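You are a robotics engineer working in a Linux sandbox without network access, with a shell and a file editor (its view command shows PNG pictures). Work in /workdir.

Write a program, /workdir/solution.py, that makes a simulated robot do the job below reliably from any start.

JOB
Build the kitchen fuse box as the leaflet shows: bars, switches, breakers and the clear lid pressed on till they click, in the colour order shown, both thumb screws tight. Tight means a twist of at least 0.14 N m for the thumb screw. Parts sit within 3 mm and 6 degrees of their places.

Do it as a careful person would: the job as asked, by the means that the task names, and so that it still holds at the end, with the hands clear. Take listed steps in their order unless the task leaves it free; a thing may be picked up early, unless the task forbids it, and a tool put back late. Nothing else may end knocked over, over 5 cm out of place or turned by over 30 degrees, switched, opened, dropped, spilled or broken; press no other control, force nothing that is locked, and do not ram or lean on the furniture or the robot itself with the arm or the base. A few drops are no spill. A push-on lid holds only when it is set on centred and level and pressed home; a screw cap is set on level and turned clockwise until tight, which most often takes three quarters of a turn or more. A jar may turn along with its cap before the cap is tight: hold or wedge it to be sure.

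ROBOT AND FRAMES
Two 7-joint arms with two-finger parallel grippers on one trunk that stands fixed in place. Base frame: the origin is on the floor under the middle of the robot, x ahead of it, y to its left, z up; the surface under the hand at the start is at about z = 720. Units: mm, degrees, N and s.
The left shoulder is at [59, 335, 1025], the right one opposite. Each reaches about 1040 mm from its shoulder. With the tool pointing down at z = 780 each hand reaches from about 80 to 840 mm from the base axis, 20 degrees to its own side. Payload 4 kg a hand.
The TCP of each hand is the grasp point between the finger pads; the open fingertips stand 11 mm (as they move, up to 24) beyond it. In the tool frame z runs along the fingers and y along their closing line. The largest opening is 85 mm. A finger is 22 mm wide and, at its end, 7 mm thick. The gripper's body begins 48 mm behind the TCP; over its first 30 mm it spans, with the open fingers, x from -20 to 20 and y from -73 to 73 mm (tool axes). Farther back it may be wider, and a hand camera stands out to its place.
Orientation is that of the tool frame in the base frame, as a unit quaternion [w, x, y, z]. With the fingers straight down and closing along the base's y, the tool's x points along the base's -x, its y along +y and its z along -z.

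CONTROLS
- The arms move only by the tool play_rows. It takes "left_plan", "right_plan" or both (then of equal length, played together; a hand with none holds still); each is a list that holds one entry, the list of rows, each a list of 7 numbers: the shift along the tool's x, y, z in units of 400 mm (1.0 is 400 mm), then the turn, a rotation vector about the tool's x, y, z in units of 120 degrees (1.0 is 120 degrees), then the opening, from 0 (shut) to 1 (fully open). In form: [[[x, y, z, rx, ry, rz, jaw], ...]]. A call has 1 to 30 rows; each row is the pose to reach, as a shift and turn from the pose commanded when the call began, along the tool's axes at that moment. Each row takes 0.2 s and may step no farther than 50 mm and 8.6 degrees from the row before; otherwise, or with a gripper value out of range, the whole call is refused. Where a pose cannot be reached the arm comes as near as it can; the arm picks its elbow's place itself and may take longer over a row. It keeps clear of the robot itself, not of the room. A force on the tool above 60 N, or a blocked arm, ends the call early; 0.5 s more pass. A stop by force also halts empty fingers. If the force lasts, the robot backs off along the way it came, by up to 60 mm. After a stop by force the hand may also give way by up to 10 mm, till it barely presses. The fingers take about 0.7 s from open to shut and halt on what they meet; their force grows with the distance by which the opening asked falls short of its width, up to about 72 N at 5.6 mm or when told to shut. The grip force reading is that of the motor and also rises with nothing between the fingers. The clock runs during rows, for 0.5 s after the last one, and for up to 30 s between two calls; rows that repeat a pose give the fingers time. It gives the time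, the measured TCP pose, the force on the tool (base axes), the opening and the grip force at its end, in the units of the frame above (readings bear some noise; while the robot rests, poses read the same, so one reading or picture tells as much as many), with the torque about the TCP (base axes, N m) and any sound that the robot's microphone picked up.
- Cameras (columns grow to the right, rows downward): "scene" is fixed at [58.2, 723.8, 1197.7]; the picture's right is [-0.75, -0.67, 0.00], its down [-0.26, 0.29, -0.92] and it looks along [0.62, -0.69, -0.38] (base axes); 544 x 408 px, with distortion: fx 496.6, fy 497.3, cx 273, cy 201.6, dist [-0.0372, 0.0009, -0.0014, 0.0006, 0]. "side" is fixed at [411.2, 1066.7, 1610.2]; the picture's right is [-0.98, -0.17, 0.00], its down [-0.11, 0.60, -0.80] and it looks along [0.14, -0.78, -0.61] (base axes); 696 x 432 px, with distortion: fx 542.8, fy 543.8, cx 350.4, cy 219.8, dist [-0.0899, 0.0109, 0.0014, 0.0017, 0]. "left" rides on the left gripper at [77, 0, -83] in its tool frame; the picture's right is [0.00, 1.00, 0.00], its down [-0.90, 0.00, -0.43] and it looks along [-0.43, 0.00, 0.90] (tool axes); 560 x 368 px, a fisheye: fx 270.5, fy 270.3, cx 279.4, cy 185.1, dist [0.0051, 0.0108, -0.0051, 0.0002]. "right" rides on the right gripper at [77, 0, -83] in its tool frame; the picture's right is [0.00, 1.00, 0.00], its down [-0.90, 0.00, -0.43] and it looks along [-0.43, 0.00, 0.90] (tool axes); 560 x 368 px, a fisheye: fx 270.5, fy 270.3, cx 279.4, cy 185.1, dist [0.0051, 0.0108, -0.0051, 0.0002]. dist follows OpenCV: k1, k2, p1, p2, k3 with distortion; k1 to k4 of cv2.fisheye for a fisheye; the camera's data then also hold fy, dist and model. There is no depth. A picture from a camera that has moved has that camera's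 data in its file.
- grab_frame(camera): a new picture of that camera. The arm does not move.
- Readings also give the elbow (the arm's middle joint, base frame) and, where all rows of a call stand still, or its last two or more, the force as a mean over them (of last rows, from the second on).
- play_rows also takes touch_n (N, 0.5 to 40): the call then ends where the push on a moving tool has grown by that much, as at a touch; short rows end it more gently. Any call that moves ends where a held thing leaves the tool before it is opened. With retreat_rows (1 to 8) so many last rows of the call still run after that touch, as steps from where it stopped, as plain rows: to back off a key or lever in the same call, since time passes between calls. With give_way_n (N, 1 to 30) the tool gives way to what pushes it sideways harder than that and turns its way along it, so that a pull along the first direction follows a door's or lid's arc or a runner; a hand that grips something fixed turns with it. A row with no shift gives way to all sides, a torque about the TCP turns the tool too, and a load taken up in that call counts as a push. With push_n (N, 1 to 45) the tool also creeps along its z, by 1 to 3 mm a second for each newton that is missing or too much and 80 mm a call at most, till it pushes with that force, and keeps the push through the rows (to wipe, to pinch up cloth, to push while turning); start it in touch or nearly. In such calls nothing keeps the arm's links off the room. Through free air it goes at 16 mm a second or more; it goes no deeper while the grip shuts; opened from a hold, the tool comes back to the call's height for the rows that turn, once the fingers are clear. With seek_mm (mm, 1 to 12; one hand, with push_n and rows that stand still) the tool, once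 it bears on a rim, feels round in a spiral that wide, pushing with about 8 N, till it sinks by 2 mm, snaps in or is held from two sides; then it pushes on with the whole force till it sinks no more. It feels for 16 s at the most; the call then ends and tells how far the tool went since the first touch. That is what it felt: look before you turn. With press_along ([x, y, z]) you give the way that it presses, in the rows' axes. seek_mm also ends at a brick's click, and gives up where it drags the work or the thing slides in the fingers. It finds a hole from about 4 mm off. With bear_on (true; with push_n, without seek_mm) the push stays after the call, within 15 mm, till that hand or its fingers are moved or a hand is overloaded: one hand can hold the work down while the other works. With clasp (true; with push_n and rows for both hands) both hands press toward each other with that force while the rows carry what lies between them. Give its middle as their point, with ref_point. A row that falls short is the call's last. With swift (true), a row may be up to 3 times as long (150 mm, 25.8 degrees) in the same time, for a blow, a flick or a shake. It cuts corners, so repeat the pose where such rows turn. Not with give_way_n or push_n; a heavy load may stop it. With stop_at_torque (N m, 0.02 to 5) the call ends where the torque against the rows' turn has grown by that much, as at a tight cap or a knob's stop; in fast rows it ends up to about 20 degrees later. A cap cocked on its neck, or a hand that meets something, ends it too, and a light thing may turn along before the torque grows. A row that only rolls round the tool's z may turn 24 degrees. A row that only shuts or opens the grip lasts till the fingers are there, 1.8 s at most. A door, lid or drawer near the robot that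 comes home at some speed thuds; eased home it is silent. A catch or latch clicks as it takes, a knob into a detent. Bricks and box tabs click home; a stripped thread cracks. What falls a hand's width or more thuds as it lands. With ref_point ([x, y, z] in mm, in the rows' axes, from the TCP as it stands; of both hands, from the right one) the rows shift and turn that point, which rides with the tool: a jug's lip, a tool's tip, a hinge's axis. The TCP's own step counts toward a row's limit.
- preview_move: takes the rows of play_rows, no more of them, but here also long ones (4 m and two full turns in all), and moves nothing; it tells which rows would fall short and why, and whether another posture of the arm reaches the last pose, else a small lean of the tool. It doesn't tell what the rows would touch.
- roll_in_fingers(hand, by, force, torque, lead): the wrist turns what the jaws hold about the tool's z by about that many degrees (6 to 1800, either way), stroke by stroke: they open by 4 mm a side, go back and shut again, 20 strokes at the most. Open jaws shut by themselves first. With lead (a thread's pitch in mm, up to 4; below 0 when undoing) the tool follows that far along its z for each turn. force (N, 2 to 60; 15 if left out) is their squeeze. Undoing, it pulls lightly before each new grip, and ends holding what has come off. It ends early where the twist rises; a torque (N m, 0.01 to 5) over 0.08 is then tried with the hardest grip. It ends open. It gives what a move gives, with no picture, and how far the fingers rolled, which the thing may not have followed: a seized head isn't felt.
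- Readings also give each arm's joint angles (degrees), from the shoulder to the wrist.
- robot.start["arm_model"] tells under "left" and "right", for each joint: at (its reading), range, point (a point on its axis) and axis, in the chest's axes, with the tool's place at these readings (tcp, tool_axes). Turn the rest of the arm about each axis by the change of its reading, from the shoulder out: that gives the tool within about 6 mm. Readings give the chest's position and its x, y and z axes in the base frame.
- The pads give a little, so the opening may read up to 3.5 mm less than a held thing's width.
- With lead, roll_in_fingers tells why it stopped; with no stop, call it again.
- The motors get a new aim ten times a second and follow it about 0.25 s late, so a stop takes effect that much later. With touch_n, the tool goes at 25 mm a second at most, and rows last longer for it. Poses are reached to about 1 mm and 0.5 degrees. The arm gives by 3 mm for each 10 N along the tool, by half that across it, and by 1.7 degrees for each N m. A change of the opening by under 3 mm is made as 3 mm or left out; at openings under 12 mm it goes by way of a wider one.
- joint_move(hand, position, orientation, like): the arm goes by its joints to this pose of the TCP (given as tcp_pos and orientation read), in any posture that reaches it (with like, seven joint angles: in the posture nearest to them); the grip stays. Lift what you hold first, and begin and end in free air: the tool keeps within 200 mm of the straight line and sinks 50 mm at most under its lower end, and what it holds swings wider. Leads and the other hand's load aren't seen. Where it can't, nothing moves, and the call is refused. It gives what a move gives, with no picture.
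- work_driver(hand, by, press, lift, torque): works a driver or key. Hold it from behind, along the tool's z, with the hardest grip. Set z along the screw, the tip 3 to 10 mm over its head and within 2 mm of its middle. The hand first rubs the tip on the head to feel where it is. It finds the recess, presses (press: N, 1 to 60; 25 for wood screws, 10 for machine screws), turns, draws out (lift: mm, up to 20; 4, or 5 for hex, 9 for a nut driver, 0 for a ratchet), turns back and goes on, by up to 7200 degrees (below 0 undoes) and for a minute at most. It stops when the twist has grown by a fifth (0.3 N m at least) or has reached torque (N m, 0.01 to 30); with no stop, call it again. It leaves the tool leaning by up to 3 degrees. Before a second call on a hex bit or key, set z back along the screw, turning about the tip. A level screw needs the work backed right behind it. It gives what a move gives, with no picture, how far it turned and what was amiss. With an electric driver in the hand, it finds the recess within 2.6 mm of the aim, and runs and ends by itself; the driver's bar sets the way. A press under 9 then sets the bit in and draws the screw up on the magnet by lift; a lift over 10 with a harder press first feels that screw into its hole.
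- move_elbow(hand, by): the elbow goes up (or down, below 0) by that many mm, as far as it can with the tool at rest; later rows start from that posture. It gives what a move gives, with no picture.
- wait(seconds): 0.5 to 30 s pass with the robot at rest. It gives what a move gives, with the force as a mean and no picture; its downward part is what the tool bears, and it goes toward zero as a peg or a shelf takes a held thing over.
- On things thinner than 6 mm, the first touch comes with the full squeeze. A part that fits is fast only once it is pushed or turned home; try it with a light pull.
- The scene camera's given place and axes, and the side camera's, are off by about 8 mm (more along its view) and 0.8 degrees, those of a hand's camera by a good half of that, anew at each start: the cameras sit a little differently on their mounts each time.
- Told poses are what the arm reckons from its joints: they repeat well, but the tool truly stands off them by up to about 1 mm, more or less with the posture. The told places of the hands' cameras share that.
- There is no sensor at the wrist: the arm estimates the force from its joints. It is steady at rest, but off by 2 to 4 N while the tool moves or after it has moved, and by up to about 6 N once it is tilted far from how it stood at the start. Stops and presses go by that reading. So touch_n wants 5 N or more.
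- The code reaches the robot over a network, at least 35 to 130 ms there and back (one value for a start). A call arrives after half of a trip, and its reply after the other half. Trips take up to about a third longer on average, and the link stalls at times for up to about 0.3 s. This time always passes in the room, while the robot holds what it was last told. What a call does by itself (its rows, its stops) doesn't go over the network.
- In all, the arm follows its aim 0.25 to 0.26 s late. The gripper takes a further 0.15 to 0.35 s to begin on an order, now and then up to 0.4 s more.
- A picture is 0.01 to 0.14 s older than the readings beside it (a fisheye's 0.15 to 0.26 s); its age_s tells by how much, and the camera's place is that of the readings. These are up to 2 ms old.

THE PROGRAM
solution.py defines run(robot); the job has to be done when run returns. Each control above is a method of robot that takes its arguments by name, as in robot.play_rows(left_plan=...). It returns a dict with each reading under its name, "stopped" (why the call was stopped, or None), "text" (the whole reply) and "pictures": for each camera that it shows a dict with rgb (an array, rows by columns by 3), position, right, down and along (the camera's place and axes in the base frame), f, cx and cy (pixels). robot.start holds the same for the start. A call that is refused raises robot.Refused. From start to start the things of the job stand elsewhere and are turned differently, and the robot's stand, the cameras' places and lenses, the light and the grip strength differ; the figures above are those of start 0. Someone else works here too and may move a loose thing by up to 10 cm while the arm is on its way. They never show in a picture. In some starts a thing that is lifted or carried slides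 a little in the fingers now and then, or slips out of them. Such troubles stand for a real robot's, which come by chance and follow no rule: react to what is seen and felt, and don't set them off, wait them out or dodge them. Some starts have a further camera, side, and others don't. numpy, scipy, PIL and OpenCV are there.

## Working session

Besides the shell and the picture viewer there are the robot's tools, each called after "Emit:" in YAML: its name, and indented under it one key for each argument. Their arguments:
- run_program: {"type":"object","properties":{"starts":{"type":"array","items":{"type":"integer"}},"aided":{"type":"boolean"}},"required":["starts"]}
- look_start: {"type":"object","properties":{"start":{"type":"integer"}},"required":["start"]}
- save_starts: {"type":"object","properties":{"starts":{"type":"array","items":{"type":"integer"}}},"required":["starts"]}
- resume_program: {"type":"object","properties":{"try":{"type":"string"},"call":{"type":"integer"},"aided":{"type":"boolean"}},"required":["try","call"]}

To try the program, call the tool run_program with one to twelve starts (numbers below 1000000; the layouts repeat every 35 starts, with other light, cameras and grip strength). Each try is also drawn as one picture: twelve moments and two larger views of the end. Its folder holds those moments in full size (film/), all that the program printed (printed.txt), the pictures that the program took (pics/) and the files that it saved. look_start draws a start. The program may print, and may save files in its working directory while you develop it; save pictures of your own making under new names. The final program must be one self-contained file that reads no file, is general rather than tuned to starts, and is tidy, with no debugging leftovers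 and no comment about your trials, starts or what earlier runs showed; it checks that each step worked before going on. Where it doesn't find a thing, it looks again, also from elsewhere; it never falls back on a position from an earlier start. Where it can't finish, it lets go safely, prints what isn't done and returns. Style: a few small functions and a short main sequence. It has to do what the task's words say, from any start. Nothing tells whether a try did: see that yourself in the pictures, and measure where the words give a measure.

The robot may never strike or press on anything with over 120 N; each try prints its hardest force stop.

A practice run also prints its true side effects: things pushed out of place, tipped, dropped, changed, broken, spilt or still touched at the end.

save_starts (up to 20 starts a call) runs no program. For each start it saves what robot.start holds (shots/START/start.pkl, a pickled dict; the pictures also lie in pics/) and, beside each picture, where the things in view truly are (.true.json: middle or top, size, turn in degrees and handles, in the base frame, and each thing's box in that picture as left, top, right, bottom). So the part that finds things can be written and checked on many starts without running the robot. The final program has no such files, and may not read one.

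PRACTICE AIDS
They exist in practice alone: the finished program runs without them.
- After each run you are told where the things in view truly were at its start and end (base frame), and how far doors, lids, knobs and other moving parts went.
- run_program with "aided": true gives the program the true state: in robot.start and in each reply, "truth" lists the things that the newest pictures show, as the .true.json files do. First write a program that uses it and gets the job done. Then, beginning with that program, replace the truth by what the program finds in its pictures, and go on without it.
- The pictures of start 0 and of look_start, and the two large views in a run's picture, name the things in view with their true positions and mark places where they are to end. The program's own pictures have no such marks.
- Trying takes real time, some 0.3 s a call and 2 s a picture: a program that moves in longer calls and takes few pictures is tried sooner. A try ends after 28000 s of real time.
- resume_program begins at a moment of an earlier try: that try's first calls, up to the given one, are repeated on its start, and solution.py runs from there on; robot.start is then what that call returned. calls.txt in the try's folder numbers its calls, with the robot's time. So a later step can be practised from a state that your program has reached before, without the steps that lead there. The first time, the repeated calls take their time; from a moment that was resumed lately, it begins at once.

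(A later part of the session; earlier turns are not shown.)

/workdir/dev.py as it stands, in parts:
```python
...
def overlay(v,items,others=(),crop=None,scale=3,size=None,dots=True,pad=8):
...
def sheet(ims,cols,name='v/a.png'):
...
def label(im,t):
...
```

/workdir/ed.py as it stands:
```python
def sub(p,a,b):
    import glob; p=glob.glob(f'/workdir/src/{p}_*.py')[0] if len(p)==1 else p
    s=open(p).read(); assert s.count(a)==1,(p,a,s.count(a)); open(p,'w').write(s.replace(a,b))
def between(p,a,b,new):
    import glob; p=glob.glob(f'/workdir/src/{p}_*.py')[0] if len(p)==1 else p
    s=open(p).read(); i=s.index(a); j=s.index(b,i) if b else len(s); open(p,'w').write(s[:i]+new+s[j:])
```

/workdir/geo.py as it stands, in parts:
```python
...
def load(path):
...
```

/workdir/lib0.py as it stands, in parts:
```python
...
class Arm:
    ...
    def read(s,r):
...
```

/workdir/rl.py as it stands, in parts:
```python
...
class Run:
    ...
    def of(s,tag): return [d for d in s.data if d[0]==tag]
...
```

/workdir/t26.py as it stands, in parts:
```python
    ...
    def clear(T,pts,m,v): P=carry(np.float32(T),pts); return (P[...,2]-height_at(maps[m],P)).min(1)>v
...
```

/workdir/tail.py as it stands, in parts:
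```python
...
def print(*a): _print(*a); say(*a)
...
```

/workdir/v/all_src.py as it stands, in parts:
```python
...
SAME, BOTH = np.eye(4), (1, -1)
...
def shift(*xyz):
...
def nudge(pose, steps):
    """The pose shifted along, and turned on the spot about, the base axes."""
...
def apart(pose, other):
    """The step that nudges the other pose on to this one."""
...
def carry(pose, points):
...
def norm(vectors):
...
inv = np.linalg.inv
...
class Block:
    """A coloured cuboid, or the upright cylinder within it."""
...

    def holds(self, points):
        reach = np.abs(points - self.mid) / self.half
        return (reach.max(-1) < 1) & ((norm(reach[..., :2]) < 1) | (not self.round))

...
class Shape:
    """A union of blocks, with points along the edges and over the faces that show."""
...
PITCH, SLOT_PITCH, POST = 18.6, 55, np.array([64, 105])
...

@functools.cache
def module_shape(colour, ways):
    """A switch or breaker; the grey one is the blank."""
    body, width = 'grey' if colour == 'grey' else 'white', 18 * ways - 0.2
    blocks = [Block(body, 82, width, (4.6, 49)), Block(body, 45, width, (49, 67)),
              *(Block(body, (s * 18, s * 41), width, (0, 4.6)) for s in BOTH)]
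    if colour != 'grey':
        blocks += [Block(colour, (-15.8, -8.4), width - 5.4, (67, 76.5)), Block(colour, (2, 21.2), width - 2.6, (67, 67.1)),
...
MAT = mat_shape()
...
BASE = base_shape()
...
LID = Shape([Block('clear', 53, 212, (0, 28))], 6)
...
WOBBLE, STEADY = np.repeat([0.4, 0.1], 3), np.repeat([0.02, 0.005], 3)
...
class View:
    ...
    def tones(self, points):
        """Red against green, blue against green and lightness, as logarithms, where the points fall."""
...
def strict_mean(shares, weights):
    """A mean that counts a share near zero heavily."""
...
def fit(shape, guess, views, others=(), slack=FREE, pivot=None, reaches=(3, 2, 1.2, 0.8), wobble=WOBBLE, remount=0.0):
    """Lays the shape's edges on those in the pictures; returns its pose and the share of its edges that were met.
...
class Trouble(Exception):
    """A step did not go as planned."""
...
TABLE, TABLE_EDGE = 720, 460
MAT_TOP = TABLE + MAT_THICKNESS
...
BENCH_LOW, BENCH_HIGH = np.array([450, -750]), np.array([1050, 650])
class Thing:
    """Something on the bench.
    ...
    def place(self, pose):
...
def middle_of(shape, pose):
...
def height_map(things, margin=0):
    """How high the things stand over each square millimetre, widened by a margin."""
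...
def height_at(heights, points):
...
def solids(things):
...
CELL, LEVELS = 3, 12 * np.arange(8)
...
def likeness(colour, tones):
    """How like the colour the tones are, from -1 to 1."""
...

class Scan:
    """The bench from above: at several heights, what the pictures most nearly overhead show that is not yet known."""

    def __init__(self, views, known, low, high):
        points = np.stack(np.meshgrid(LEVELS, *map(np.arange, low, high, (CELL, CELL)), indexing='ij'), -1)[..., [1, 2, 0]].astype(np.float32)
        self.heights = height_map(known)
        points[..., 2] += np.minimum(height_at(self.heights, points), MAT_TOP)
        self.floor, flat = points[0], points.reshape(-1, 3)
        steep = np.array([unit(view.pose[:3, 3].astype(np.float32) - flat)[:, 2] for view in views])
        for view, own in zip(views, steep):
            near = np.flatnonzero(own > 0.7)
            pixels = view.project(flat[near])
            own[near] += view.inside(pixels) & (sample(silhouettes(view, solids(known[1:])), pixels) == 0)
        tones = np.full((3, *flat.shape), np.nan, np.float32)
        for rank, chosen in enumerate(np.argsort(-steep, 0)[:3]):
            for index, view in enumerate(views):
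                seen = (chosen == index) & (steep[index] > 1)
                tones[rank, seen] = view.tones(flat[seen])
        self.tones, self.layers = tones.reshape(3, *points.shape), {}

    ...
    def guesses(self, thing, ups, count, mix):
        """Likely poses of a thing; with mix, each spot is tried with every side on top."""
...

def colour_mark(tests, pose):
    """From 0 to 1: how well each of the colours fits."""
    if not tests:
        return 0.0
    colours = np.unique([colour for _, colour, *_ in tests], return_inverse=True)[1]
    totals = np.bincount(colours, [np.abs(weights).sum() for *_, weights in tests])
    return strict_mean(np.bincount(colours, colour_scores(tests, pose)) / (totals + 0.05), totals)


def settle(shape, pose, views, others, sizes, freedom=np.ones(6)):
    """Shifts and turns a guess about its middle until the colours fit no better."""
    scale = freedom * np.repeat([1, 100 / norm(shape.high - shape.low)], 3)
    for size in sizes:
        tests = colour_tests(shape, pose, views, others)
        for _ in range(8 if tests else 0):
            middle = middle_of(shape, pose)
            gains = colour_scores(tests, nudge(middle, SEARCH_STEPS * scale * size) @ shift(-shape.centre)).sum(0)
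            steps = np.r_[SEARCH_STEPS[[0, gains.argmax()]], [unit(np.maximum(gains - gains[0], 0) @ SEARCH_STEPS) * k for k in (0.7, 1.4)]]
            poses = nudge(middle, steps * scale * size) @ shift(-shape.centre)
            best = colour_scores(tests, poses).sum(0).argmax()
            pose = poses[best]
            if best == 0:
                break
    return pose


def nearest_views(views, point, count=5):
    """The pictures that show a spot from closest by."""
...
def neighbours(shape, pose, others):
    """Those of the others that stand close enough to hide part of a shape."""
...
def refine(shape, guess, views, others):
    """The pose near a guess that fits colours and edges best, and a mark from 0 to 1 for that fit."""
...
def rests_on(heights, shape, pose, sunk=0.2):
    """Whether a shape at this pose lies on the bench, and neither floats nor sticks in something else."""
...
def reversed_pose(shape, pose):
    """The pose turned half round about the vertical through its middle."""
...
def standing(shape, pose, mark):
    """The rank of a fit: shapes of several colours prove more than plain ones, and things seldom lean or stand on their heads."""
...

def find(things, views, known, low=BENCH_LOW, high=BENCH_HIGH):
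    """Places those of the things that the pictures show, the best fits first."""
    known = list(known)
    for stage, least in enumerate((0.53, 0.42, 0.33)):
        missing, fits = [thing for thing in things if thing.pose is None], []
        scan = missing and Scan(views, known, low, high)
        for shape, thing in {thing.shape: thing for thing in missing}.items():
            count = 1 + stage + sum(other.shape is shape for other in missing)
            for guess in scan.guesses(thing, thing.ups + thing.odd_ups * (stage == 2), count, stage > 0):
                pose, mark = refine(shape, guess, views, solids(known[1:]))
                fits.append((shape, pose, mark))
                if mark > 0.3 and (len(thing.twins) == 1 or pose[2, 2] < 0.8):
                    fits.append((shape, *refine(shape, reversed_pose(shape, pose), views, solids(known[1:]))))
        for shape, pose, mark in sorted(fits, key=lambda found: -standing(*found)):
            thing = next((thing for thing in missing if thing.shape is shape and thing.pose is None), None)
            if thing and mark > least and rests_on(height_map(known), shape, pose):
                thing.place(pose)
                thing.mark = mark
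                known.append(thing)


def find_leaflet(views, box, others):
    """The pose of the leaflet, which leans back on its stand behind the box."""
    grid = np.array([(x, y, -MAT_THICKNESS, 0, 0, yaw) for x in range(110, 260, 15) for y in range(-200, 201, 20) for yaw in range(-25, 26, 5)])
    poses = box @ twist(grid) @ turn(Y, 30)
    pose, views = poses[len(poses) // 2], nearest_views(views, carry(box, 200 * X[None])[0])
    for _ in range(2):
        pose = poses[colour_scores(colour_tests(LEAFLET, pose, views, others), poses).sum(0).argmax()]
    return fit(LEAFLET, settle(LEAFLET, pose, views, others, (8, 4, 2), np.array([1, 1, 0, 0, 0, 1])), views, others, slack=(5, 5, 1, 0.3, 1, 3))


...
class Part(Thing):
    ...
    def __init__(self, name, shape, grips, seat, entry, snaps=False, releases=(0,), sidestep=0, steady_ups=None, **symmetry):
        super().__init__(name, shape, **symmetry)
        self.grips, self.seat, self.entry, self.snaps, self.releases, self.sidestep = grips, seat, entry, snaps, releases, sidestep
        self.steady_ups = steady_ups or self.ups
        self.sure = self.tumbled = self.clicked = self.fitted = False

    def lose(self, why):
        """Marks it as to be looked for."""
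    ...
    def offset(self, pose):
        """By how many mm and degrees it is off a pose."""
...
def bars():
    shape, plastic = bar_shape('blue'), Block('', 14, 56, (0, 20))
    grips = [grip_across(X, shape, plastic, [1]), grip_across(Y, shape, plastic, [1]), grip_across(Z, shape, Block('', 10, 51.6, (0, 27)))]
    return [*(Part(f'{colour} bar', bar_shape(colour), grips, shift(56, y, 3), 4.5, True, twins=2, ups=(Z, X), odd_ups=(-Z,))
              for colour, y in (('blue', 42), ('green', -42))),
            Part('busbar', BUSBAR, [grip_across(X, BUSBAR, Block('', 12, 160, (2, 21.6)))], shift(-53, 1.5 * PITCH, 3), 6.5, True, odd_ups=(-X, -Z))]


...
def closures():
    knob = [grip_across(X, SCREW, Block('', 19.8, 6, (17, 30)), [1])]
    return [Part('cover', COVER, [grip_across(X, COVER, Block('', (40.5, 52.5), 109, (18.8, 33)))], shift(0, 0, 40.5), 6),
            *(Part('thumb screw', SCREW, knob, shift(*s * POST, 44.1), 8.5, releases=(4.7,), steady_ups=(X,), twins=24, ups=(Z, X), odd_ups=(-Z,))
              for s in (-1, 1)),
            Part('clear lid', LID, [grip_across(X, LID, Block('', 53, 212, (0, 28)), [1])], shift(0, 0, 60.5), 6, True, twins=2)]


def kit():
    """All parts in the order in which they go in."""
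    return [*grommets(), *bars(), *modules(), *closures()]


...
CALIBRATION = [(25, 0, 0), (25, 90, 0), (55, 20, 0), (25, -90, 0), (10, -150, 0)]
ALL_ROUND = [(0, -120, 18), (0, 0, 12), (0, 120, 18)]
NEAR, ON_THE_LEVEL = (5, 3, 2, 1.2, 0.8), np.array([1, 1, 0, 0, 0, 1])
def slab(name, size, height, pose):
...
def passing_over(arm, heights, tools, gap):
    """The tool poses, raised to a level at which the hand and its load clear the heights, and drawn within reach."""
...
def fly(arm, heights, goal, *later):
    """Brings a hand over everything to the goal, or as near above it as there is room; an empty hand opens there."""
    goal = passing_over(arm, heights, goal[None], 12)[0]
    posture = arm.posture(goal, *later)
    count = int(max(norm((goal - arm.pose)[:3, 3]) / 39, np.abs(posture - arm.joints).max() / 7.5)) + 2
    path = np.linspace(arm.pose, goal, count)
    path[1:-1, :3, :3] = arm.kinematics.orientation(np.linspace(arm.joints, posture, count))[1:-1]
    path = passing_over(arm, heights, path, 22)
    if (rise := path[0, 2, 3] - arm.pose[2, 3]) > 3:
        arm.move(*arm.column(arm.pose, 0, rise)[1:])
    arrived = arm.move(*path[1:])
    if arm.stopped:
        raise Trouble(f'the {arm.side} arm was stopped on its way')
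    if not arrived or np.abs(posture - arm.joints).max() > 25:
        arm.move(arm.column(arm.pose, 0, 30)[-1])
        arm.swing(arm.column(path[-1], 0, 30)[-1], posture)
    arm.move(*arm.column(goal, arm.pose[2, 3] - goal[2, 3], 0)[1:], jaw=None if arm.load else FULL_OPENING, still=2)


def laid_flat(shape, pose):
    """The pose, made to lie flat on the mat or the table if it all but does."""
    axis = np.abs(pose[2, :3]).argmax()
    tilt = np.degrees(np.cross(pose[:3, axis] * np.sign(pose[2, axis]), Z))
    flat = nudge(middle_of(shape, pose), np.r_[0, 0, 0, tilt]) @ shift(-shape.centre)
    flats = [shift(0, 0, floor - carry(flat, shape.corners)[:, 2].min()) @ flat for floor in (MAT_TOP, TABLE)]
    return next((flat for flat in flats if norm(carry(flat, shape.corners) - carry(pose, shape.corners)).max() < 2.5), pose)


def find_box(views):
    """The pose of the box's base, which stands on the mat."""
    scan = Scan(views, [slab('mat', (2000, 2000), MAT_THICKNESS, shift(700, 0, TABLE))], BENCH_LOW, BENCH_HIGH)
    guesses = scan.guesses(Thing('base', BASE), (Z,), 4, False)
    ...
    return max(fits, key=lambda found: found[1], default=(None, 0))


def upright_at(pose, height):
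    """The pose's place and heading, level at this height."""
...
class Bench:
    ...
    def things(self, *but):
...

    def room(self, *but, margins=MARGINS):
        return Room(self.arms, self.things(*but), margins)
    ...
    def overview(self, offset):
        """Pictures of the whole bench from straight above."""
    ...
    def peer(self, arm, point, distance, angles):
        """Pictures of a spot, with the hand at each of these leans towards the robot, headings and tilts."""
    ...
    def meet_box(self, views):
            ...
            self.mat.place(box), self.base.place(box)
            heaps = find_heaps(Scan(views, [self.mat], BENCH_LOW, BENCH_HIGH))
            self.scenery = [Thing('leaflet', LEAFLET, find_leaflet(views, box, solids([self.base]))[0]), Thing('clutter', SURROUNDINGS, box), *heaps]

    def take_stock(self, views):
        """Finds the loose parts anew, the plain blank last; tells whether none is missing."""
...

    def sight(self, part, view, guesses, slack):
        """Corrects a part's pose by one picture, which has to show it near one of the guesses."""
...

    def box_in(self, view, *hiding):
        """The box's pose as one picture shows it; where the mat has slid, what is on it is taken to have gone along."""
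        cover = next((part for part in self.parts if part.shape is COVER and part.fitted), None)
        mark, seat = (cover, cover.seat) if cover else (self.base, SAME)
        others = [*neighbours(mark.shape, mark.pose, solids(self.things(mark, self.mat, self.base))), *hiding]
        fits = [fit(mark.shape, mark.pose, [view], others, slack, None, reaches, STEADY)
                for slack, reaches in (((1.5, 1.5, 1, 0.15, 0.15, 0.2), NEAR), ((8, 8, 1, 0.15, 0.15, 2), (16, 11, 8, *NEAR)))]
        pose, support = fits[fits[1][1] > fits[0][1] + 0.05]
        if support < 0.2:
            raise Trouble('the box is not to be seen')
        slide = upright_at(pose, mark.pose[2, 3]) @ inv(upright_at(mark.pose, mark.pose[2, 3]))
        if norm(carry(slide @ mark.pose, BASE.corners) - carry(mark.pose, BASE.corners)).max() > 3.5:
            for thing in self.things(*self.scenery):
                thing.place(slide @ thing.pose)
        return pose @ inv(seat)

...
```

View /workdir/v/a.png

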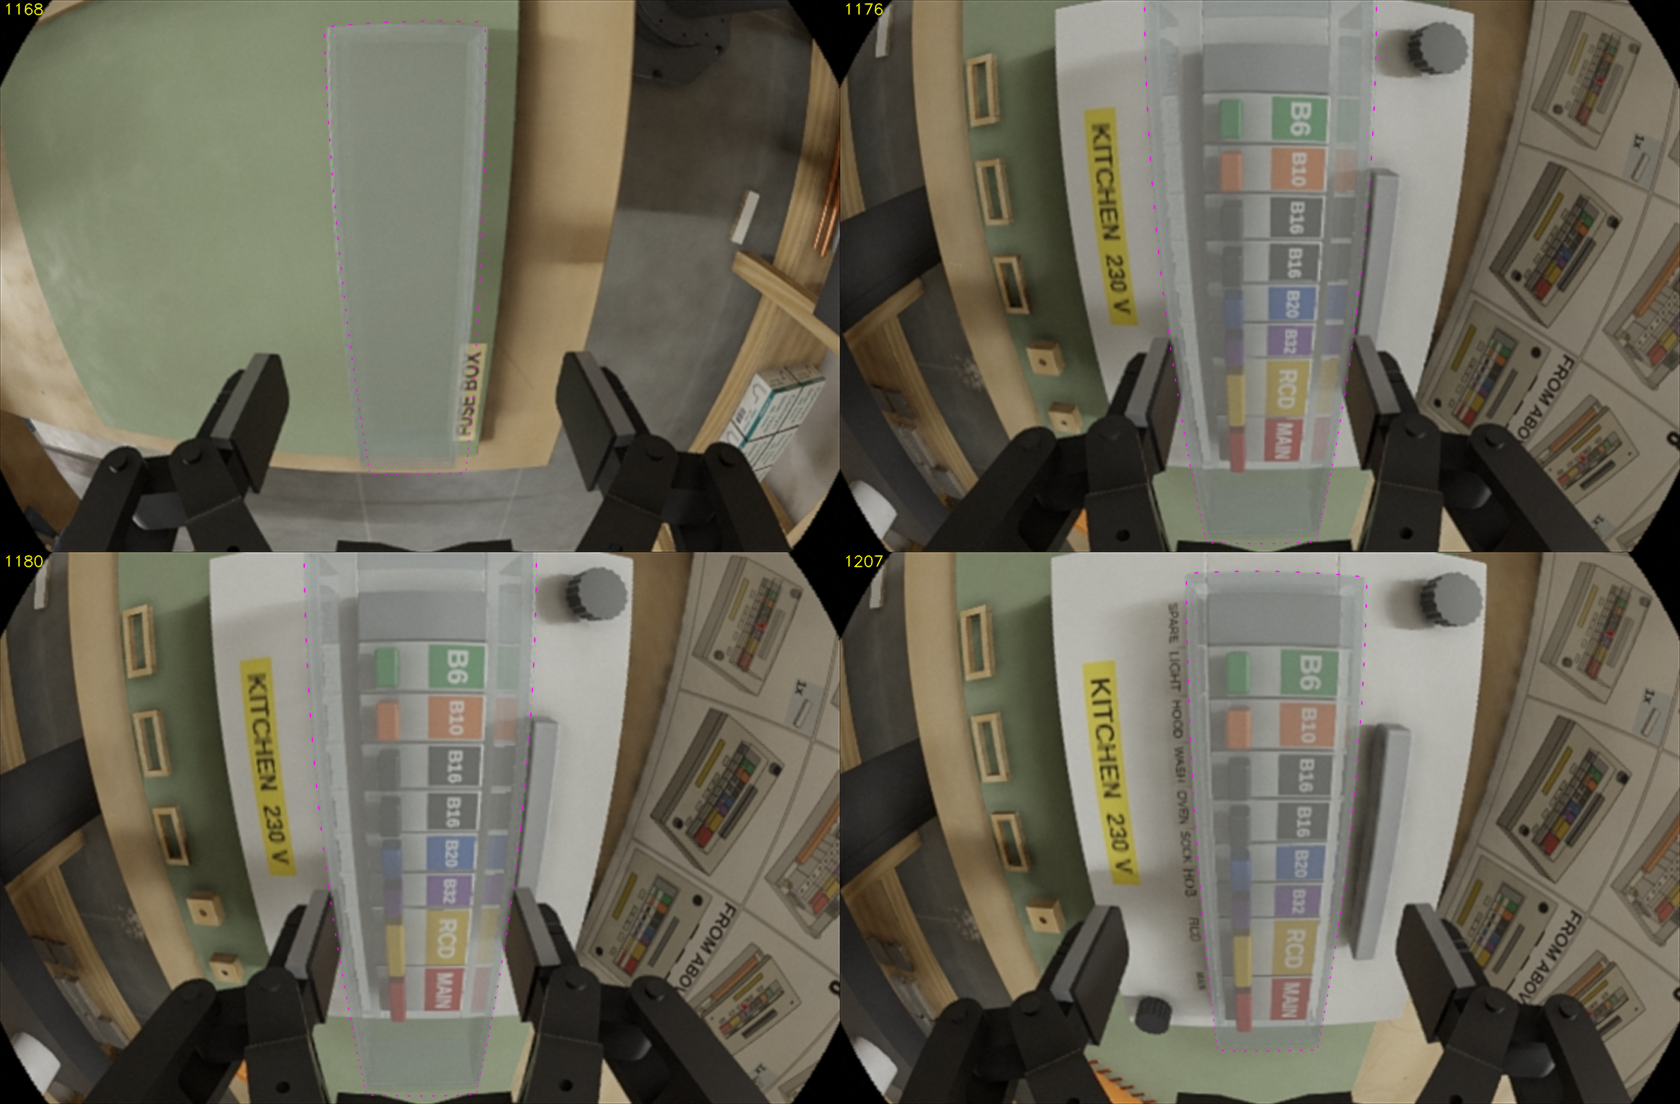

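```bash
cd /workdir && cat > p1.py <<'E'
from ed import *
# --- geometry
sub('a','''    def holds(self, points):''','''    def shifted(self, offset):
        return Block(self.colour, *np.c_[self.mid + offset - self.half, self.mid + offset + self.half], self.round)

    def holds(self, points):''')
# --- colour mark
between('f','def colour_mark(','def settle(','''def colour_mark(tests, pose):
    """From 0 to 1: how much more often each of the colours shows on the shape than beside it."""
    sums = collections.defaultdict(lambda: np.zeros((2, 2)))
    for view, colour, points, weights in tests:
        hits = likeness(colour, view.tones(carry(pose, points))) / 2 + 0.5
        sums[colour] += np.array([hits, 0 * hits + 1]) @ np.c_[weights, -weights].clip(0)
    hits, totals = np.reshape(list(sums.values()), (-1, 2, 2)).transpose(1, 0, 2)
    return strict_mean(hits / (totals + 0.025) @ BOTH, totals[:, 0]) if tests else 0.0


''')
# --- scan
between('f','class Scan:','        self.floor, flat =','''class Scan:
    """The ground from above: at several heights over it, what the pictures most nearly overhead show beside the others."""

    def __init__(self, views, ground, others, low, high):
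        points = np.stack(np.meshgrid(LEVELS, *map(np.arange, low, high, (CELL, CELL)), indexing='ij'), -1)[..., [1, 2, 0]].astype(np.float32)
        self.heights = height_map(ground + others)
        points[..., 2] += height_at(cv2.morphologyEx(height_map(ground), cv2.MORPH_OPEN, np.ones((40, 40))), points)
''')
sub('f','solids(known[1:])), pixels)','solids(others)), pixels)')
between('f','def find(things','def find_leaflet(','''def laid_flat(shape, pose, play=2.5):
    """The pose, made to lie flat on the mat or the table if it all but does."""
    axis = np.abs(pose[2, :3]).argmax()
    tilt = np.degrees(np.cross(pose[:3, axis] * np.sign(pose[2, axis]), Z))
    flat = nudge(middle_of(shape, pose), np.r_[0, 0, 0, tilt]) @ shift(-shape.centre)
    flats = [shift(0, 0, floor - carry(flat, shape.corners)[:, 2].min()) @ flat for floor in (MAT_TOP, TABLE)]
    return next((flat for flat in flats if norm(carry(flat, shape.corners) - carry(pose, shape.corners)).max() < play), pose)


def bedded(shape, pose, views, others):
    """The pose fitted anew as one that lies flat, if it is nearly that."""
    flat, middle = laid_flat(shape, pose, 7), middle_of(shape, pose)[:3, 3]
    if flat is pose:
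        return pose
    return fit(shape, flat, nearest_views(views, middle), neighbours(shape, flat, others), (3, 3, 0.05, 0.05, 0.05, 3), shift(middle))[0]


def find(things, views, ground, others, low, high, least):
    """Places those of the things that the pictures show on the ground, the best fits first and the sure ones before the doubtful."""
    others = list(others)
    for stage, needed in enumerate(np.maximum((0.53, 0.42, 0.33), least)):
        missing, fits, hiding = [thing for thing in things if thing.pose is None], [], solids(ground[1:] + others)
        scan = missing and Scan(views, ground, others, low, high)
        for shape, thing in {thing.shape: thing for thing in missing}.items():
            count = 1 + stage + sum(other.shape is shape for other in missing)
            for guess in scan.guesses(thing, thing.ups + thing.odd_ups * (stage == 2), count, stage > 0):
                pose, mark = refine(shape, guess, views, hiding)
                fits.append((shape, pose, mark))
                if mark > 0.3 and (len(thing.twins) == 1 or pose[2, 2] < 0.8):
                    fits.append((shape, *refine(shape, reversed_pose(shape, pose), views, hiding)))
        for shape, pose, mark in sorted(fits, key=lambda found: -standing(*found)):
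            thing = next((thing for thing in missing if thing.shape is shape and thing.pose is None), None)
            if thing and mark > needed and rests_on(height_map(ground + others), shape, pose):
                thing.place(bedded(shape, pose, views, hiding))
                thing.mark = mark
                others.append(thing)


''')
between('j','def laid_flat(','def find_box(','')
sub('j',"shift(700, 0, TABLE))], BENCH_LOW","shift(700, 0, TABLE))], [], BENCH_LOW")
sub('j',"Scan(views, [self.mat], BENCH_LOW","Scan(views, [self.mat], [], BENCH_LOW")
# --- kit
sub('i',"shift(-53, 1.5 * PITCH, 3), 6.5, True, odd_ups","shift(-53, 1.5 * PITCH, 3), 6.5, odd_ups")
sub('i',"Block('', 53, 212, (0, 28)), [1])]","Block('', 53, (10, 55), (0, 28)), [1])]")
sub('i','''def kit():''','''@functools.cache
def assembly(parts):
    """The shape of the base with these parts in their seats."""
    return Shape(BASE.blocks + [block.shifted(part.seat[:3, 3]) for part in parts for block in part.shape.blocks], 5)


def kit():''')
E
python3 p1.py && cat t24.py | head -50; cat t13.py
```

```text
exec(open('/workdir/t12.py').read().split("if __name__")[0])
for s in range(35):
    if s==8: continue
    vs,M=survey(s); box,poses=pickle.load(open(f'v/det{s}.pkl','rb')); white(vs,box); y0=box[1,3]
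    H=list(find_heaps(Scan(vs,[Thing('mat',MAT,box)],BENCH_LOW,BENCH_HIGH)))
    print(s,[(carry(h.pose,np.array([h.shape.low,h.shape.high]))-(0,y0,0))[:,:2].round().ravel().tolist() for h in H],flush=True); pickle.dump([(h.shape.high,h.pose) for h in H],open(f'v/heap{s}.pkl','wb'))
exec(open('/workdir/t12.py').read().split("if __name__")[0])
NAME={'grommet':'cable grommet','blue bar':'blue neutral bar','green bar':'green earth bar','cover':'fuse box cover'}
def detect(s):
    vs,M=survey(s); y0=y0of(s); box,q=fit(BASE,shift(707,y0,732),vs); white(vs,box)
    known=[Thing('mat',MAT),Thing('base',Shape([Block('white',170,250,(0,40))],0))]
    for k in known: k.place(box)
    things=kit_parts(); t=time.time(); L,C=Thing('leaflet',LEAFLET),Thing('cloth',CLOTH)
    p,L.mark=find_leaflet(vs,box,solids(known)); L.place(p); H=height_map(known+[L])
    C.place(Scan(vs,known+[L],(450,y0-700),(1000,y0+520)).guesses(C,(Z,),1,0)[0]); C.place(settle(CLOTH,C.pose,nearest_views(vs,C.middle),[],(15,7),np.array([1,1,0,0,0,0]))); C.mark=0
    B=[th for th in things if 'blank' in th.name]; find([th for th in things if th not in B],vs,known+[L],(450,y0-520),(950,y0+520)); find(B,vs,known+[L]+[th for th in things if th.pose is not None],(450,y0-520),(950,y0+520)); return vs,box,known,things+[L,C],time.time()-t
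if __name__=='__main__':
  for s in map(int,sys.argv[1:]):
    vs,box,known,things,t=detect(s); T=truth(s); out=[]
    for th in things:
        if th.pose is None: out.append(th.name+':MISSING'); continue
        c=[t for t in T if t['name']==NAME.get(th.name,th.name)]
        if c and th.name!='thumb screw':
            t0=min(c,key=lambda t:norm(th.middle-t['centre'])); d=norm(th.middle-t0['centre']); tilt=np.degrees(np.arccos(th.pose[2,2].clip(-1,1)))
            if d>4.5 or abs(tilt-t0['tilt'])>9 or th.mark<.42: out.append(f"{th.name}:d{d:.0f} tilt{tilt:.0f}/{t0['tilt']} m{th.mark:.2f}")
        else: out.append(f"{th.name[:3]}{tuple((th.middle-box[:3,3]).round().astype(int).tolist())} t{np.degrees(np.arccos(th.pose[2,2].clip(-1,1))):.0f} m{th.mark:.2f}")
    print(s,'%.0fs'%t,' | '.join(out),flush=True)
    pickle.dump((box,[th.pose for th in things]),open(f'v/det{s}.pkl','wb'))
```

```bash
cd /workdir && cat > p2.py <<'E'
from ed import *
sub('f','cv2.morphologyEx(height_map(ground), cv2','cv2.morphologyEx(height_map(ground, 1), cv2')
sub('j',"    path = passing_over(arm, heights, path, 22)","    path = passing_over(arm, np.maximum(heights, MAT_TOP + 62), path, 22)")
between('j','    def take_stock(','    def sight(','''    def locate(self, parts, views, middle, reach, least):
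        """Looks in pictures for parts within reach of a spot: round the box, then in and on it."""
        box, built = self.base.pose, [self.base, *self.fitted()]
        low, high = np.maximum(middle - reach, BENCH_LOW), np.minimum(middle + reach, BENCH_HIGH - (100, 0))
        find(parts, views, [self.mat], [*self.things(self.mat), slab('roof', (170, 250), 40, box)], low, high, least)
        low, high = np.maximum(low, box[:2, 3] - BASE.high[:2]), np.minimum(high, box[:2, 3] + BASE.high[:2])
        if (high - low > 20).all():
            find([part for part in parts if part.handled], views, [self.mat, *built], self.things(self.mat, *built), low, high, 0.5)

    def take_stock(self, views):
        """Finds the loose parts anew, the plain blank last; tells whether none is missing."""
        loose = self.loose()
        for part in loose:
            part.pose = None
        for parts in ([part for part in loose if part.name != 'blank module'], loose):
            self.locate(parts, views, self.base.pose[:2, 3], 520, 0)
        for part in loose:
            part.sure = part.pose is not None and part.pose[2, 2] > 0.9
            part.tumbled |= not part.sure
        return all(part.pose is not None for part in loose)

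    def search(self, part):
        """Looks for a part from all round where it was last known, then farther out, then over the whole bench."""
        if part.pose is not None:
            last, spot, part.pose = part.pose, part.middle, None
            spot[2] = min(spot[2], height_at(height_map(self.things()), spot) + 15)
            arm, others = min(self.arms, key=lambda arm: norm(arm.kinematics.shoulder - spot)), solids(self.things(self.mat))
            views = list(self.peer(arm, spot, 185, ALL_ROUND))
            pose, mark = refine(part.shape, last, views, others)
            if mark > 0.5:
                part.place(bedded(part.shape, pose, views, others))
            self.locate([part], views, spot[:2], 90, 0.5)
            if part.pose is None:
                self.locate([part], [*views, *self.peer(arm, spot, 320, FARTHER_OUT)], spot[:2], 230, 0.42)
            if part.pose is not None:
                distance, angle = part.offset(last)
                part.sure, part.tumbled = distance < 90 or part.pose[2, 2] > 0.9, part.tumbled or distance > 10 or angle > 20
                return
        part.tumbled = True
        self.take_stock(list(self.overview(np.random.default_rng().uniform(-40, 40, 3))))
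        if part.pose is None:
            part.lose('is not to be found')

''')
sub('j',"ALL_ROUND = [(0, -120, 18), (0, 0, 12), (0, 120, 18)]","ALL_ROUND, FARTHER_OUT = [(0, -120, 18), (0, 0, 12), (0, 120, 18)], [(10, 110, 0), (25, 0, 0), (10, -110, 0)]")
sub('j','''    def room(self,''','''    def fitted(self):
        return [part for part in self.parts if part.fitted]

    def room(self,''')
between('j','    def box_in(','','''    def box_in(self, view, *hiding):
        """The box's pose as one picture shows it; where the mat has slid, what is on it is taken to have gone along."""
        shape, box = assembly(tuple(self.fitted())), self.base.pose
        others = [(other, pose) for other, pose in [*solids(self.things(self.mat, self.base, *self.fitted())), *hiding] if other is not LID]
        fits = [fit(shape, box, [view], neighbours(shape, box, others), slack, None, reaches, STEADY)
                for slack, reaches in (((1.5, 1.5, 1, 0.15, 0.15, 0.2), NEAR), ((8, 8, 1, 0.15, 0.15, 2), (16, 11, 8, *NEAR)))]
        pose, support = fits[fits[1][1] > fits[0][1] + 0.1]
        if support < 0.2:
            raise Trouble('the box is not to be seen')
        slide = upright_at(pose, MAT_TOP) @ inv(box)
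        if norm(carry(slide @ box, BASE.corners) - carry(box, BASE.corners)).max() > 3.5:
            for thing in self.things(*self.scenery):
                thing.place(slide @ thing.pose)
        return pose
''')
sub('i',"self.sure = self.tumbled = self.clicked = self.fitted = False","self.sure = self.handled = self.tumbled = self.clicked = self.fitted = False")
E
python3 p2.py && cat > t38.py <<'E'
exec(open('/workdir/rl.py').read())
class B(Bench):
    def __init__(s,st):
        s.parts=K; s.mat,s.base=Thing('mat',MAT,st['box']),Thing('base',BASE,st['box']); s.scenery=[]
        class A: pass
        s.arms=[A(),A()]
        for p,(pose,p.sure,p.clicked,p.fitted,p.tumbled) in zip(K,[q[:5] for q in st['parts']]):
            p.pose=None
            if pose is not None: p.place(st['box']@p.seat if p.fitted else pose)
        for a,d in zip(s.arms,st['arms']): a.load=None if d['load'] is None else K[d['load']]; a.held=d['held']
K=kit(); _fit=fit; F=[]
def fit(*a,**k):
    r=_fit(*a,**k); F.append(r); return r
if __name__=='__main__':
  r=Run(sys.argv[1]); lo=int(sys.argv[2]); box0=r.of('box')[0][2]['box']; ims=[]
  for _,n,st in r.of('box'):
    if n<lo: continue
    st=dict(st); old=st['box']; st['box']=box0; st['parts']=[(None if p[0] is None else box0@inv(old)@p[0],*p[1:]) for p in st['parts']]
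    b=B(st); v=r.view(n)
    if r.dir.endswith('018_start1') and n>380: K[5].fitted=False; K[5].pose=None
    hid=[(a.load.shape,v.tool@a.held) for a in b.arms if a.load]; F.clear(); t=time.time()
    try: p=b.box_in(v,*hid)
    except Trouble as e: print(e)
    print(n,v.side,[a.load.name for a in b.arms if a.load],[(apart(f[0],box0).round(2).tolist(),round(f[1],2)) for f in F],round(time.time()-t,1))
    if str(n) in sys.argv[3:]: ims.append(label(overlay(v,[(assembly(tuple(b.fitted())),F[0][0])],hid,crop=(0,0,560,368),scale=1.5),n))
  if ims: sheet(ims,2)
E
OMP_NUM_THREADS=1 python3 t38.py 018_start1 0 713 727 780 988 976 1115
```

```text
122 left ['grommet'] [([0.64, -1.08, 0.22, -0.03, 0.08, -0.01], 0.58), ([0.65, -1.09, 0.22, -0.03, 0.08, -0.01], 0.58)] 0.2
126 left ['grommet'] [([0.48, -1.1, -0.12, -0.03, 0.1, -0.06], 0.53), ([0.49, -1.1, -0.11, -0.02, 0.1, -0.07], 0.53)] 0.1
138 left [] [([0.65, -1.41, 0.21, 0.0, 0.07, -0.02], 0.56), ([0.66, -1.42, 0.22, 0.0, 0.07, -0.02], 0.56)] 0.1
153 left ['grommet'] [([0.71, -1.19, 0.08, -0.03, 0.06, 0.0], 0.57), ([0.72, -1.2, 0.09, -0.02, 0.05, 0.0], 0.58)] 0.3
157 left ['grommet'] [([0.8, -1.25, -0.18, -0.02, 0.1, -0.05], 0.6), ([0.8, -1.26, -0.18, -0.01, 0.1, -0.05], 0.6)] 0.1
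166 left [] [([0.44, -1.06, -0.11, -0.03, 0.06, -0.0], 0.58), ([0.44, -1.06, -0.11, -0.03, 0.06, -0.0], 0.58)] 0.1
181 left ['grommet'] [([0.9, -1.22, 0.28, -0.09, 0.09, 0.01], 0.53), ([0.91, -1.24, 0.29, -0.09, 0.09, 0.01], 0.53)] 0.3
185 left ['grommet'] [([0.67, -1.02, -0.12, -0.06, 0.05, 0.0], 0.53), ([0.68, -1.02, -0.11, -0.06, 0.04, -0.0], 0.53)] 0.1
197 left [] [([0.57, -1.0, -0.01, -0.04, 0.08, -0.01], 0.54), ([0.58, -1.0, -0.01, -0.04, 0.08, -0.01], 0.54)] 0.1
209 left ['blue bar'] [([0.44, -1.39, 0.66, -0.07, 0.07, -0.13], 0.55), ([0.43, -1.38, 0.66, -0.07, 0.07, -0.13], 0.55)] 0.3
213 left ['blue bar'] [([0.65, -1.17, -0.14, -0.02, 0.01, -0.09], 0.54), ([0.66, -1.16, -0.14, -0.02, 0.01, -0.09], 0.53)] 0.1
222 left [] [([0.42, -1.28, -0.26, -0.02, 0.08, -0.08], 0.53), ([0.41, -1.28, -0.26, -0.02, 0.08, -0.09], 0.53)] 0.1
284 left ['green bar'] [([0.84, -1.51, 0.84, -0.05, -0.03, -0.06], 0.55), ([0.85, -1.51, 0.84, -0.04, -0.04, -0.07], 0.55)] 0.3
288 left ['green bar'] [([0.63, -1.25, -0.26, -0.01, 0.07, -0.08], 0.53), ([0.64, -1.26, -0.26, -0.0, 0.07, -0.08], 0.53)] 0.1
297 left [] [([0.66, -1.08, -0.23, -0.05, 0.08, -0.02], 0.53), ([0.67, -1.08, -0.22, -0.05, 0.08, -0.02], 0.53)] 0.1
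311 left ['busbar'] [([0.75, -1.74, -0.07, -0.07, 0.06, -0.04], 0.5), ([0.75, -1.75, -0.07, -0.07, 0.06, -0.05], 0.5)] 0.3
315 left ['busbar'] [([0.81, -1.46, 0.04, -0.1, 0.07, -0.1], 0.52), ([0.8, -1.44, 0.02, -0.09, 0.09, -0.12], 0.53)] 0.1
361 left ['busbar'] [([-0.1, -1.62, 0.11, -0.1, 0.05, -0.04], 0.52), ([-0.1, -1.63, 0.12, -0.1, 0.05, -0.04], 0.52)] 0.1
365 left ['busbar'] [([0.21, -1.04, 0.14, -0.09, 0.12, -0.05], 0.54), ([0.21, -1.04, 0.14, -0.09, 0.12, -0.06], 0.54)] 0.1
395 right ['main switch'] [([-0.07, 0.7, 0.52, -0.06, 0.02, 0.06], 0.62), ([-0.07, 0.71, 0.51, -0.06, 0.02, 0.07], 0.62)] 0.2
399 right ['main switch'] [([-0.18, 0.23, 0.04, -0.12, 0.08, 0.07], 0.62), ([-0.18, 0.22, 0.04, -0.12, 0.09, 0.07], 0.61)] 0.2
409 right [] [([-0.31, -0.08, -0.08, -0.12, 0.08, 0.07], 0.62), ([-0.31, -0.07, -0.09, -0.11, 0.08, 0.08], 0.61)] 0.2
425 left ['earth leakage switch'] [([0.36, -0.03, -0.02, -0.14, 0.08, 0.08], 0.51), ([0.36, -0.03, -0.02, -0.15, 0.07, 0.09], 0.51)] 0.4
429 left ['earth leakage switch'] [([0.46, 0.19, -0.19, -0.11, 0.08, -0.03], 0.5), ([0.46, 0.2, -0.2, -0.13, 0.09, -0.04], 0.49)] 0.1
439 left [] [([0.28, 0.06, 0.03, -0.13, 0.11, 0.01], 0.5), ([0.28, 0.06, 0.03, -0.13, 0.11, 0.01], 0.5)] 0.2
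457 right ['purple breaker'] [([-0.22, -0.24, -0.36, -0.02, 0.01, 0.03], 0.61), ([-0.22, -0.23, -0.38, -0.02, 0.01, 0.03], 0.6)] 0.7
461 right ['purple breaker'] [([-0.1, -0.45, 0.72, -0.08, -0.05, 0.06], 0.56), ([-0.1, -0.45, 0.72, -0.08, -0.06, 0.07], 0.56)] 0.2
470 right [] [([0.28, 0.51, 1.73, -0.16, 0.05, 0.02], 0.57), ([0.29, 0.51, 1.73, -0.16, 0.05, 0.02], 0.57)] 0.3
486 left ['blue breaker'] [([0.21, -1.5, -0.23, -0.12, 0.1, -0.02], 0.53), ([0.21, -1.52, -0.22, -0.13, 0.1, -0.02], 0.53)] 0.9
490 left ['blue breaker'] [([0.4, -1.57, -0.13, -0.16, 0.08, -0.04], 0.53), ([0.41, -1.59, -0.12, -0.16, 0.08, -0.05], 0.53)] 0.2
500 left [] [([0.51, -1.32, 0.16, -0.19, 0.09, -0.03], 0.57), ([0.51, -1.34, 0.16, -0.19, 0.09, -0.03], 0.57)] 0.3
512 left ['black breaker'] [([0.43, -1.13, -0.36, -0.12, 0.05, 0.03], 0.57), ([0.43, -1.13, -0.36, -0.12, 0.05, 0.03], 0.57)] 1.1
516 left ['black breaker'] [([0.3, -1.0, -0.14, -0.14, 0.16, -0.03], 0.58), ([0.3, -1.02, -0.14, -0.14, 0.16, -0.04], 0.57)] 0.3
526 left [] [([0.06, -1.05, -0.33, -0.13, 0.15, -0.01], 0.57), ([0.06, -1.08, -0.3, -0.12, 0.15, -0.0], 0.57)] 0.4
558 left ['black breaker'] [([0.29, -1.4, -0.28, -0.03, 0.12, -0.07], 0.5), ([0.3, -1.62, -0.15, -0.07, 0.1, -0.05], 0.5)] 1.2
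562 left ['black breaker'] [([0.04, -1.75, -0.3, -0.06, 0.12, -0.08], 0.54), ([0.04, -1.78, -0.29, -0.07, 0.12, -0.08], 0.55)] 0.2
571 left [] [([0.23, -1.8, 0.1, -0.1, 0.13, 0.01], 0.54), ([0.23, -1.87, 0.13, -0.08, 0.12, 0.02], 0.54)] 0.3
587 left ['orange breaker'] [([0.47, 0.53, -0.59, 0.05, 0.03, 0.02], 0.55), ([0.47, 0.54, -0.61, 0.05, 0.03, 0.02], 0.54)] 1.4
591 left ['orange breaker'] [([0.4, 0.59, -0.34, 0.05, 0.07, 0.05], 0.58), ([0.41, 0.61, -0.35, 0.05, 0.07, 0.06], 0.57)] 0.4
600 left [] [([0.48, 0.41, -0.51, 0.16, 0.07, 0.02], 0.58), ([0.48, 0.41, -0.51, 0.15, 0.07, 0.02], 0.57)] 0.5
634 left ['green breaker'] [([0.07, -2.36, -0.18, -0.04, 0.12, 0.01], 0.55), ([0.08, -2.5, 0.03, 0.04, 0.12, 0.01], 0.52)] 1.4
638 left ['green breaker'] [([0.18, -2.05, -0.2, -0.0, 0.09, 0.0], 0.56), ([0.18, -2.11, -0.19, -0.01, 0.09, 0.01], 0.56)] 0.2
647 left [] [([0.09, -1.95, -0.21, -0.02, 0.15, 0.01], 0.56), ([0.1, -2.01, -0.16, -0.01, 0.15, 0.01], 0.55)] 0.2
684 left ['blank module'] [([0.73, -2.05, -0.2, 0.09, 0.06, 0.07], 0.57), ([0.74, -2.12, -0.15, 0.09, 0.05, 0.07], 0.57)] 1.5
688 left ['blank module'] [([0.59, -1.84, -0.28, 0.07, 0.07, 0.08], 0.56), ([0.59, -1.93, -0.33, 0.07, 0.08, 0.08], 0.56)] 0.2
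697 left [] [([-0.07, -1.97, -0.62, 0.05, 0.13, 0.02], 0.58), ([-0.06, -2.08, -0.65, 0.09, 0.13, 0.02], 0.58)] 0.2
709 left ['cover'] [([0.21, -1.02, -0.54, -0.08, 0.06, 0.06], 0.47), ([0.22, -1.28, -0.64, -0.04, 0.06, 0.02], 0.47)] 1.4
713 left ['cover'] [([0.31, -0.51, -0.83, -0.04, 0.01, 0.03], 0.47), ([0.24, -0.57, -0.99, -0.07, -0.01, 0.08], 0.48)] 0.1
727 left [] [([0.28, -0.87, -0.58, -0.12, 0.03, 0.05], 0.58), ([0.28, -0.88, -0.59, -0.13, 0.03, 0.06], 0.59)] 0.2
776 left ['thumb screw'] [([-1.14, -2.48, -1.24, -0.11, -0.0, -0.01], 0.43), ([-1.11, -2.62, -1.29, -0.04, 0.01, 0.04], 0.4)] 2.2
780 left ['thumb screw'] [([-0.96, -2.53, -1.32, -0.09, -0.02, -0.0], 0.42), ([-0.93, -2.67, -1.36, -0.02, -0.01, 0.06], 0.4)] 0.4
793 left [] [([-0.96, -2.67, -1.33, 0.04, -0.01, 0.16], 0.42), ([-0.97, -2.71, -1.32, 0.05, 0.0, 0.18], 0.42)] 0.5
797 left [] [([1.14, -1.77, 0.01, -0.12, 0.07, 0.11], 0.59), ([1.14, -1.83, -0.01, -0.12, 0.07, 0.12], 0.59)] 0.2
924 left [] [([1.67, -2.17, -0.04, -0.04, 0.04, 0.12], 0.56), ([1.66, -2.22, -0.07, -0.05, 0.04, 0.13], 0.57)] 0.2
927 left [] [([1.67, -1.91, -0.28, -0.07, 0.03, 0.11], 0.56), ([1.65, -2.07, -0.36, -0.07, 0.05, 0.13], 0.57)] 0.2
939 left [] [([1.67, -2.06, -0.3, -0.08, 0.05, 0.1], 0.57), ([1.66, -2.13, -0.33, -0.08, 0.05, 0.11], 0.57)] 0.2
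942 left [] [([1.73, -2.37, -0.12, -0.09, 0.07, 0.13], 0.59), ([1.7, -2.46, -0.21, -0.11, 0.08, 0.14], 0.58)] 0.2
959 left [] [([1.55, -2.33, -0.35, -0.15, 0.09, 0.1], 0.53), ([1.57, -2.4, -0.32, -0.14, 0.07, 0.11], 0.55)] 0.3
972 left ['thumb screw'] [([0.51, -1.97, 0.01, 0.05, 0.19, 0.04], 0.52), ([0.64, -2.05, 0.17, 0.04, 0.16, 0.06], 0.5)] 2.1
976 left ['thumb screw'] [([0.84, -1.53, 0.43, 0.12, 0.17, -0.04], 0.47), ([0.84, -2.01, 0.36, 0.03, 0.15, -0.01], 0.49)] 0.3
984 left [] [([0.83, -1.84, 0.27, 0.11, 0.17, -0.08], 0.46), ([0.83, -2.39, 0.21, -0.01, 0.14, -0.01], 0.45)] 0.3
988 left [] [([1.06, -2.06, 0.1, 0.12, 0.17, 0.06], 0.44), ([1.11, -2.1, 0.17, 0.13, 0.17, 0.07], 0.45)] 0.3
1115 left [] [([0.68, -0.91, -0.09, 0.17, 0.15, 0.09], 0.42), ([0.86, -0.87, 0.06, 0.16, 0.13, 0.18], 0.41)] 0.2
1118 left [] [([0.89, -1.13, -0.22, 0.15, 0.1, 0.08], 0.4), ([0.79, -1.36, -0.41, 0.13, 0.07, 0.04], 0.4)] 0.2
1165 left [] [([1.21, -0.62, 0.77, 0.13, 0.17, 0.23], 0.5), ([1.22, -0.62, 0.77, 0.12, 0.18, 0.25], 0.49)] 0.3
1176 left ['clear lid'] [([1.52, -0.06, -0.23, 0.13, 0.19, 0.26], 0.43), ([1.54, -0.14, -0.22, 0.1, 0.17, 0.3], 0.44)] 2.2
1180 left ['clear lid'] [([1.39, -0.21, -0.2, 0.1, 0.23, 0.25], 0.43), ([1.42, -0.24, -0.18, 0.08, 0.2, 0.27], 0.43)] 0.3
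1207 left [] [([1.05, 0.77, -0.14, 0.13, 0.23, 0.29], 0.42), ([1.07, 0.77, -0.15, 0.13, 0.21, 0.33], 0.42)] 0.2
```

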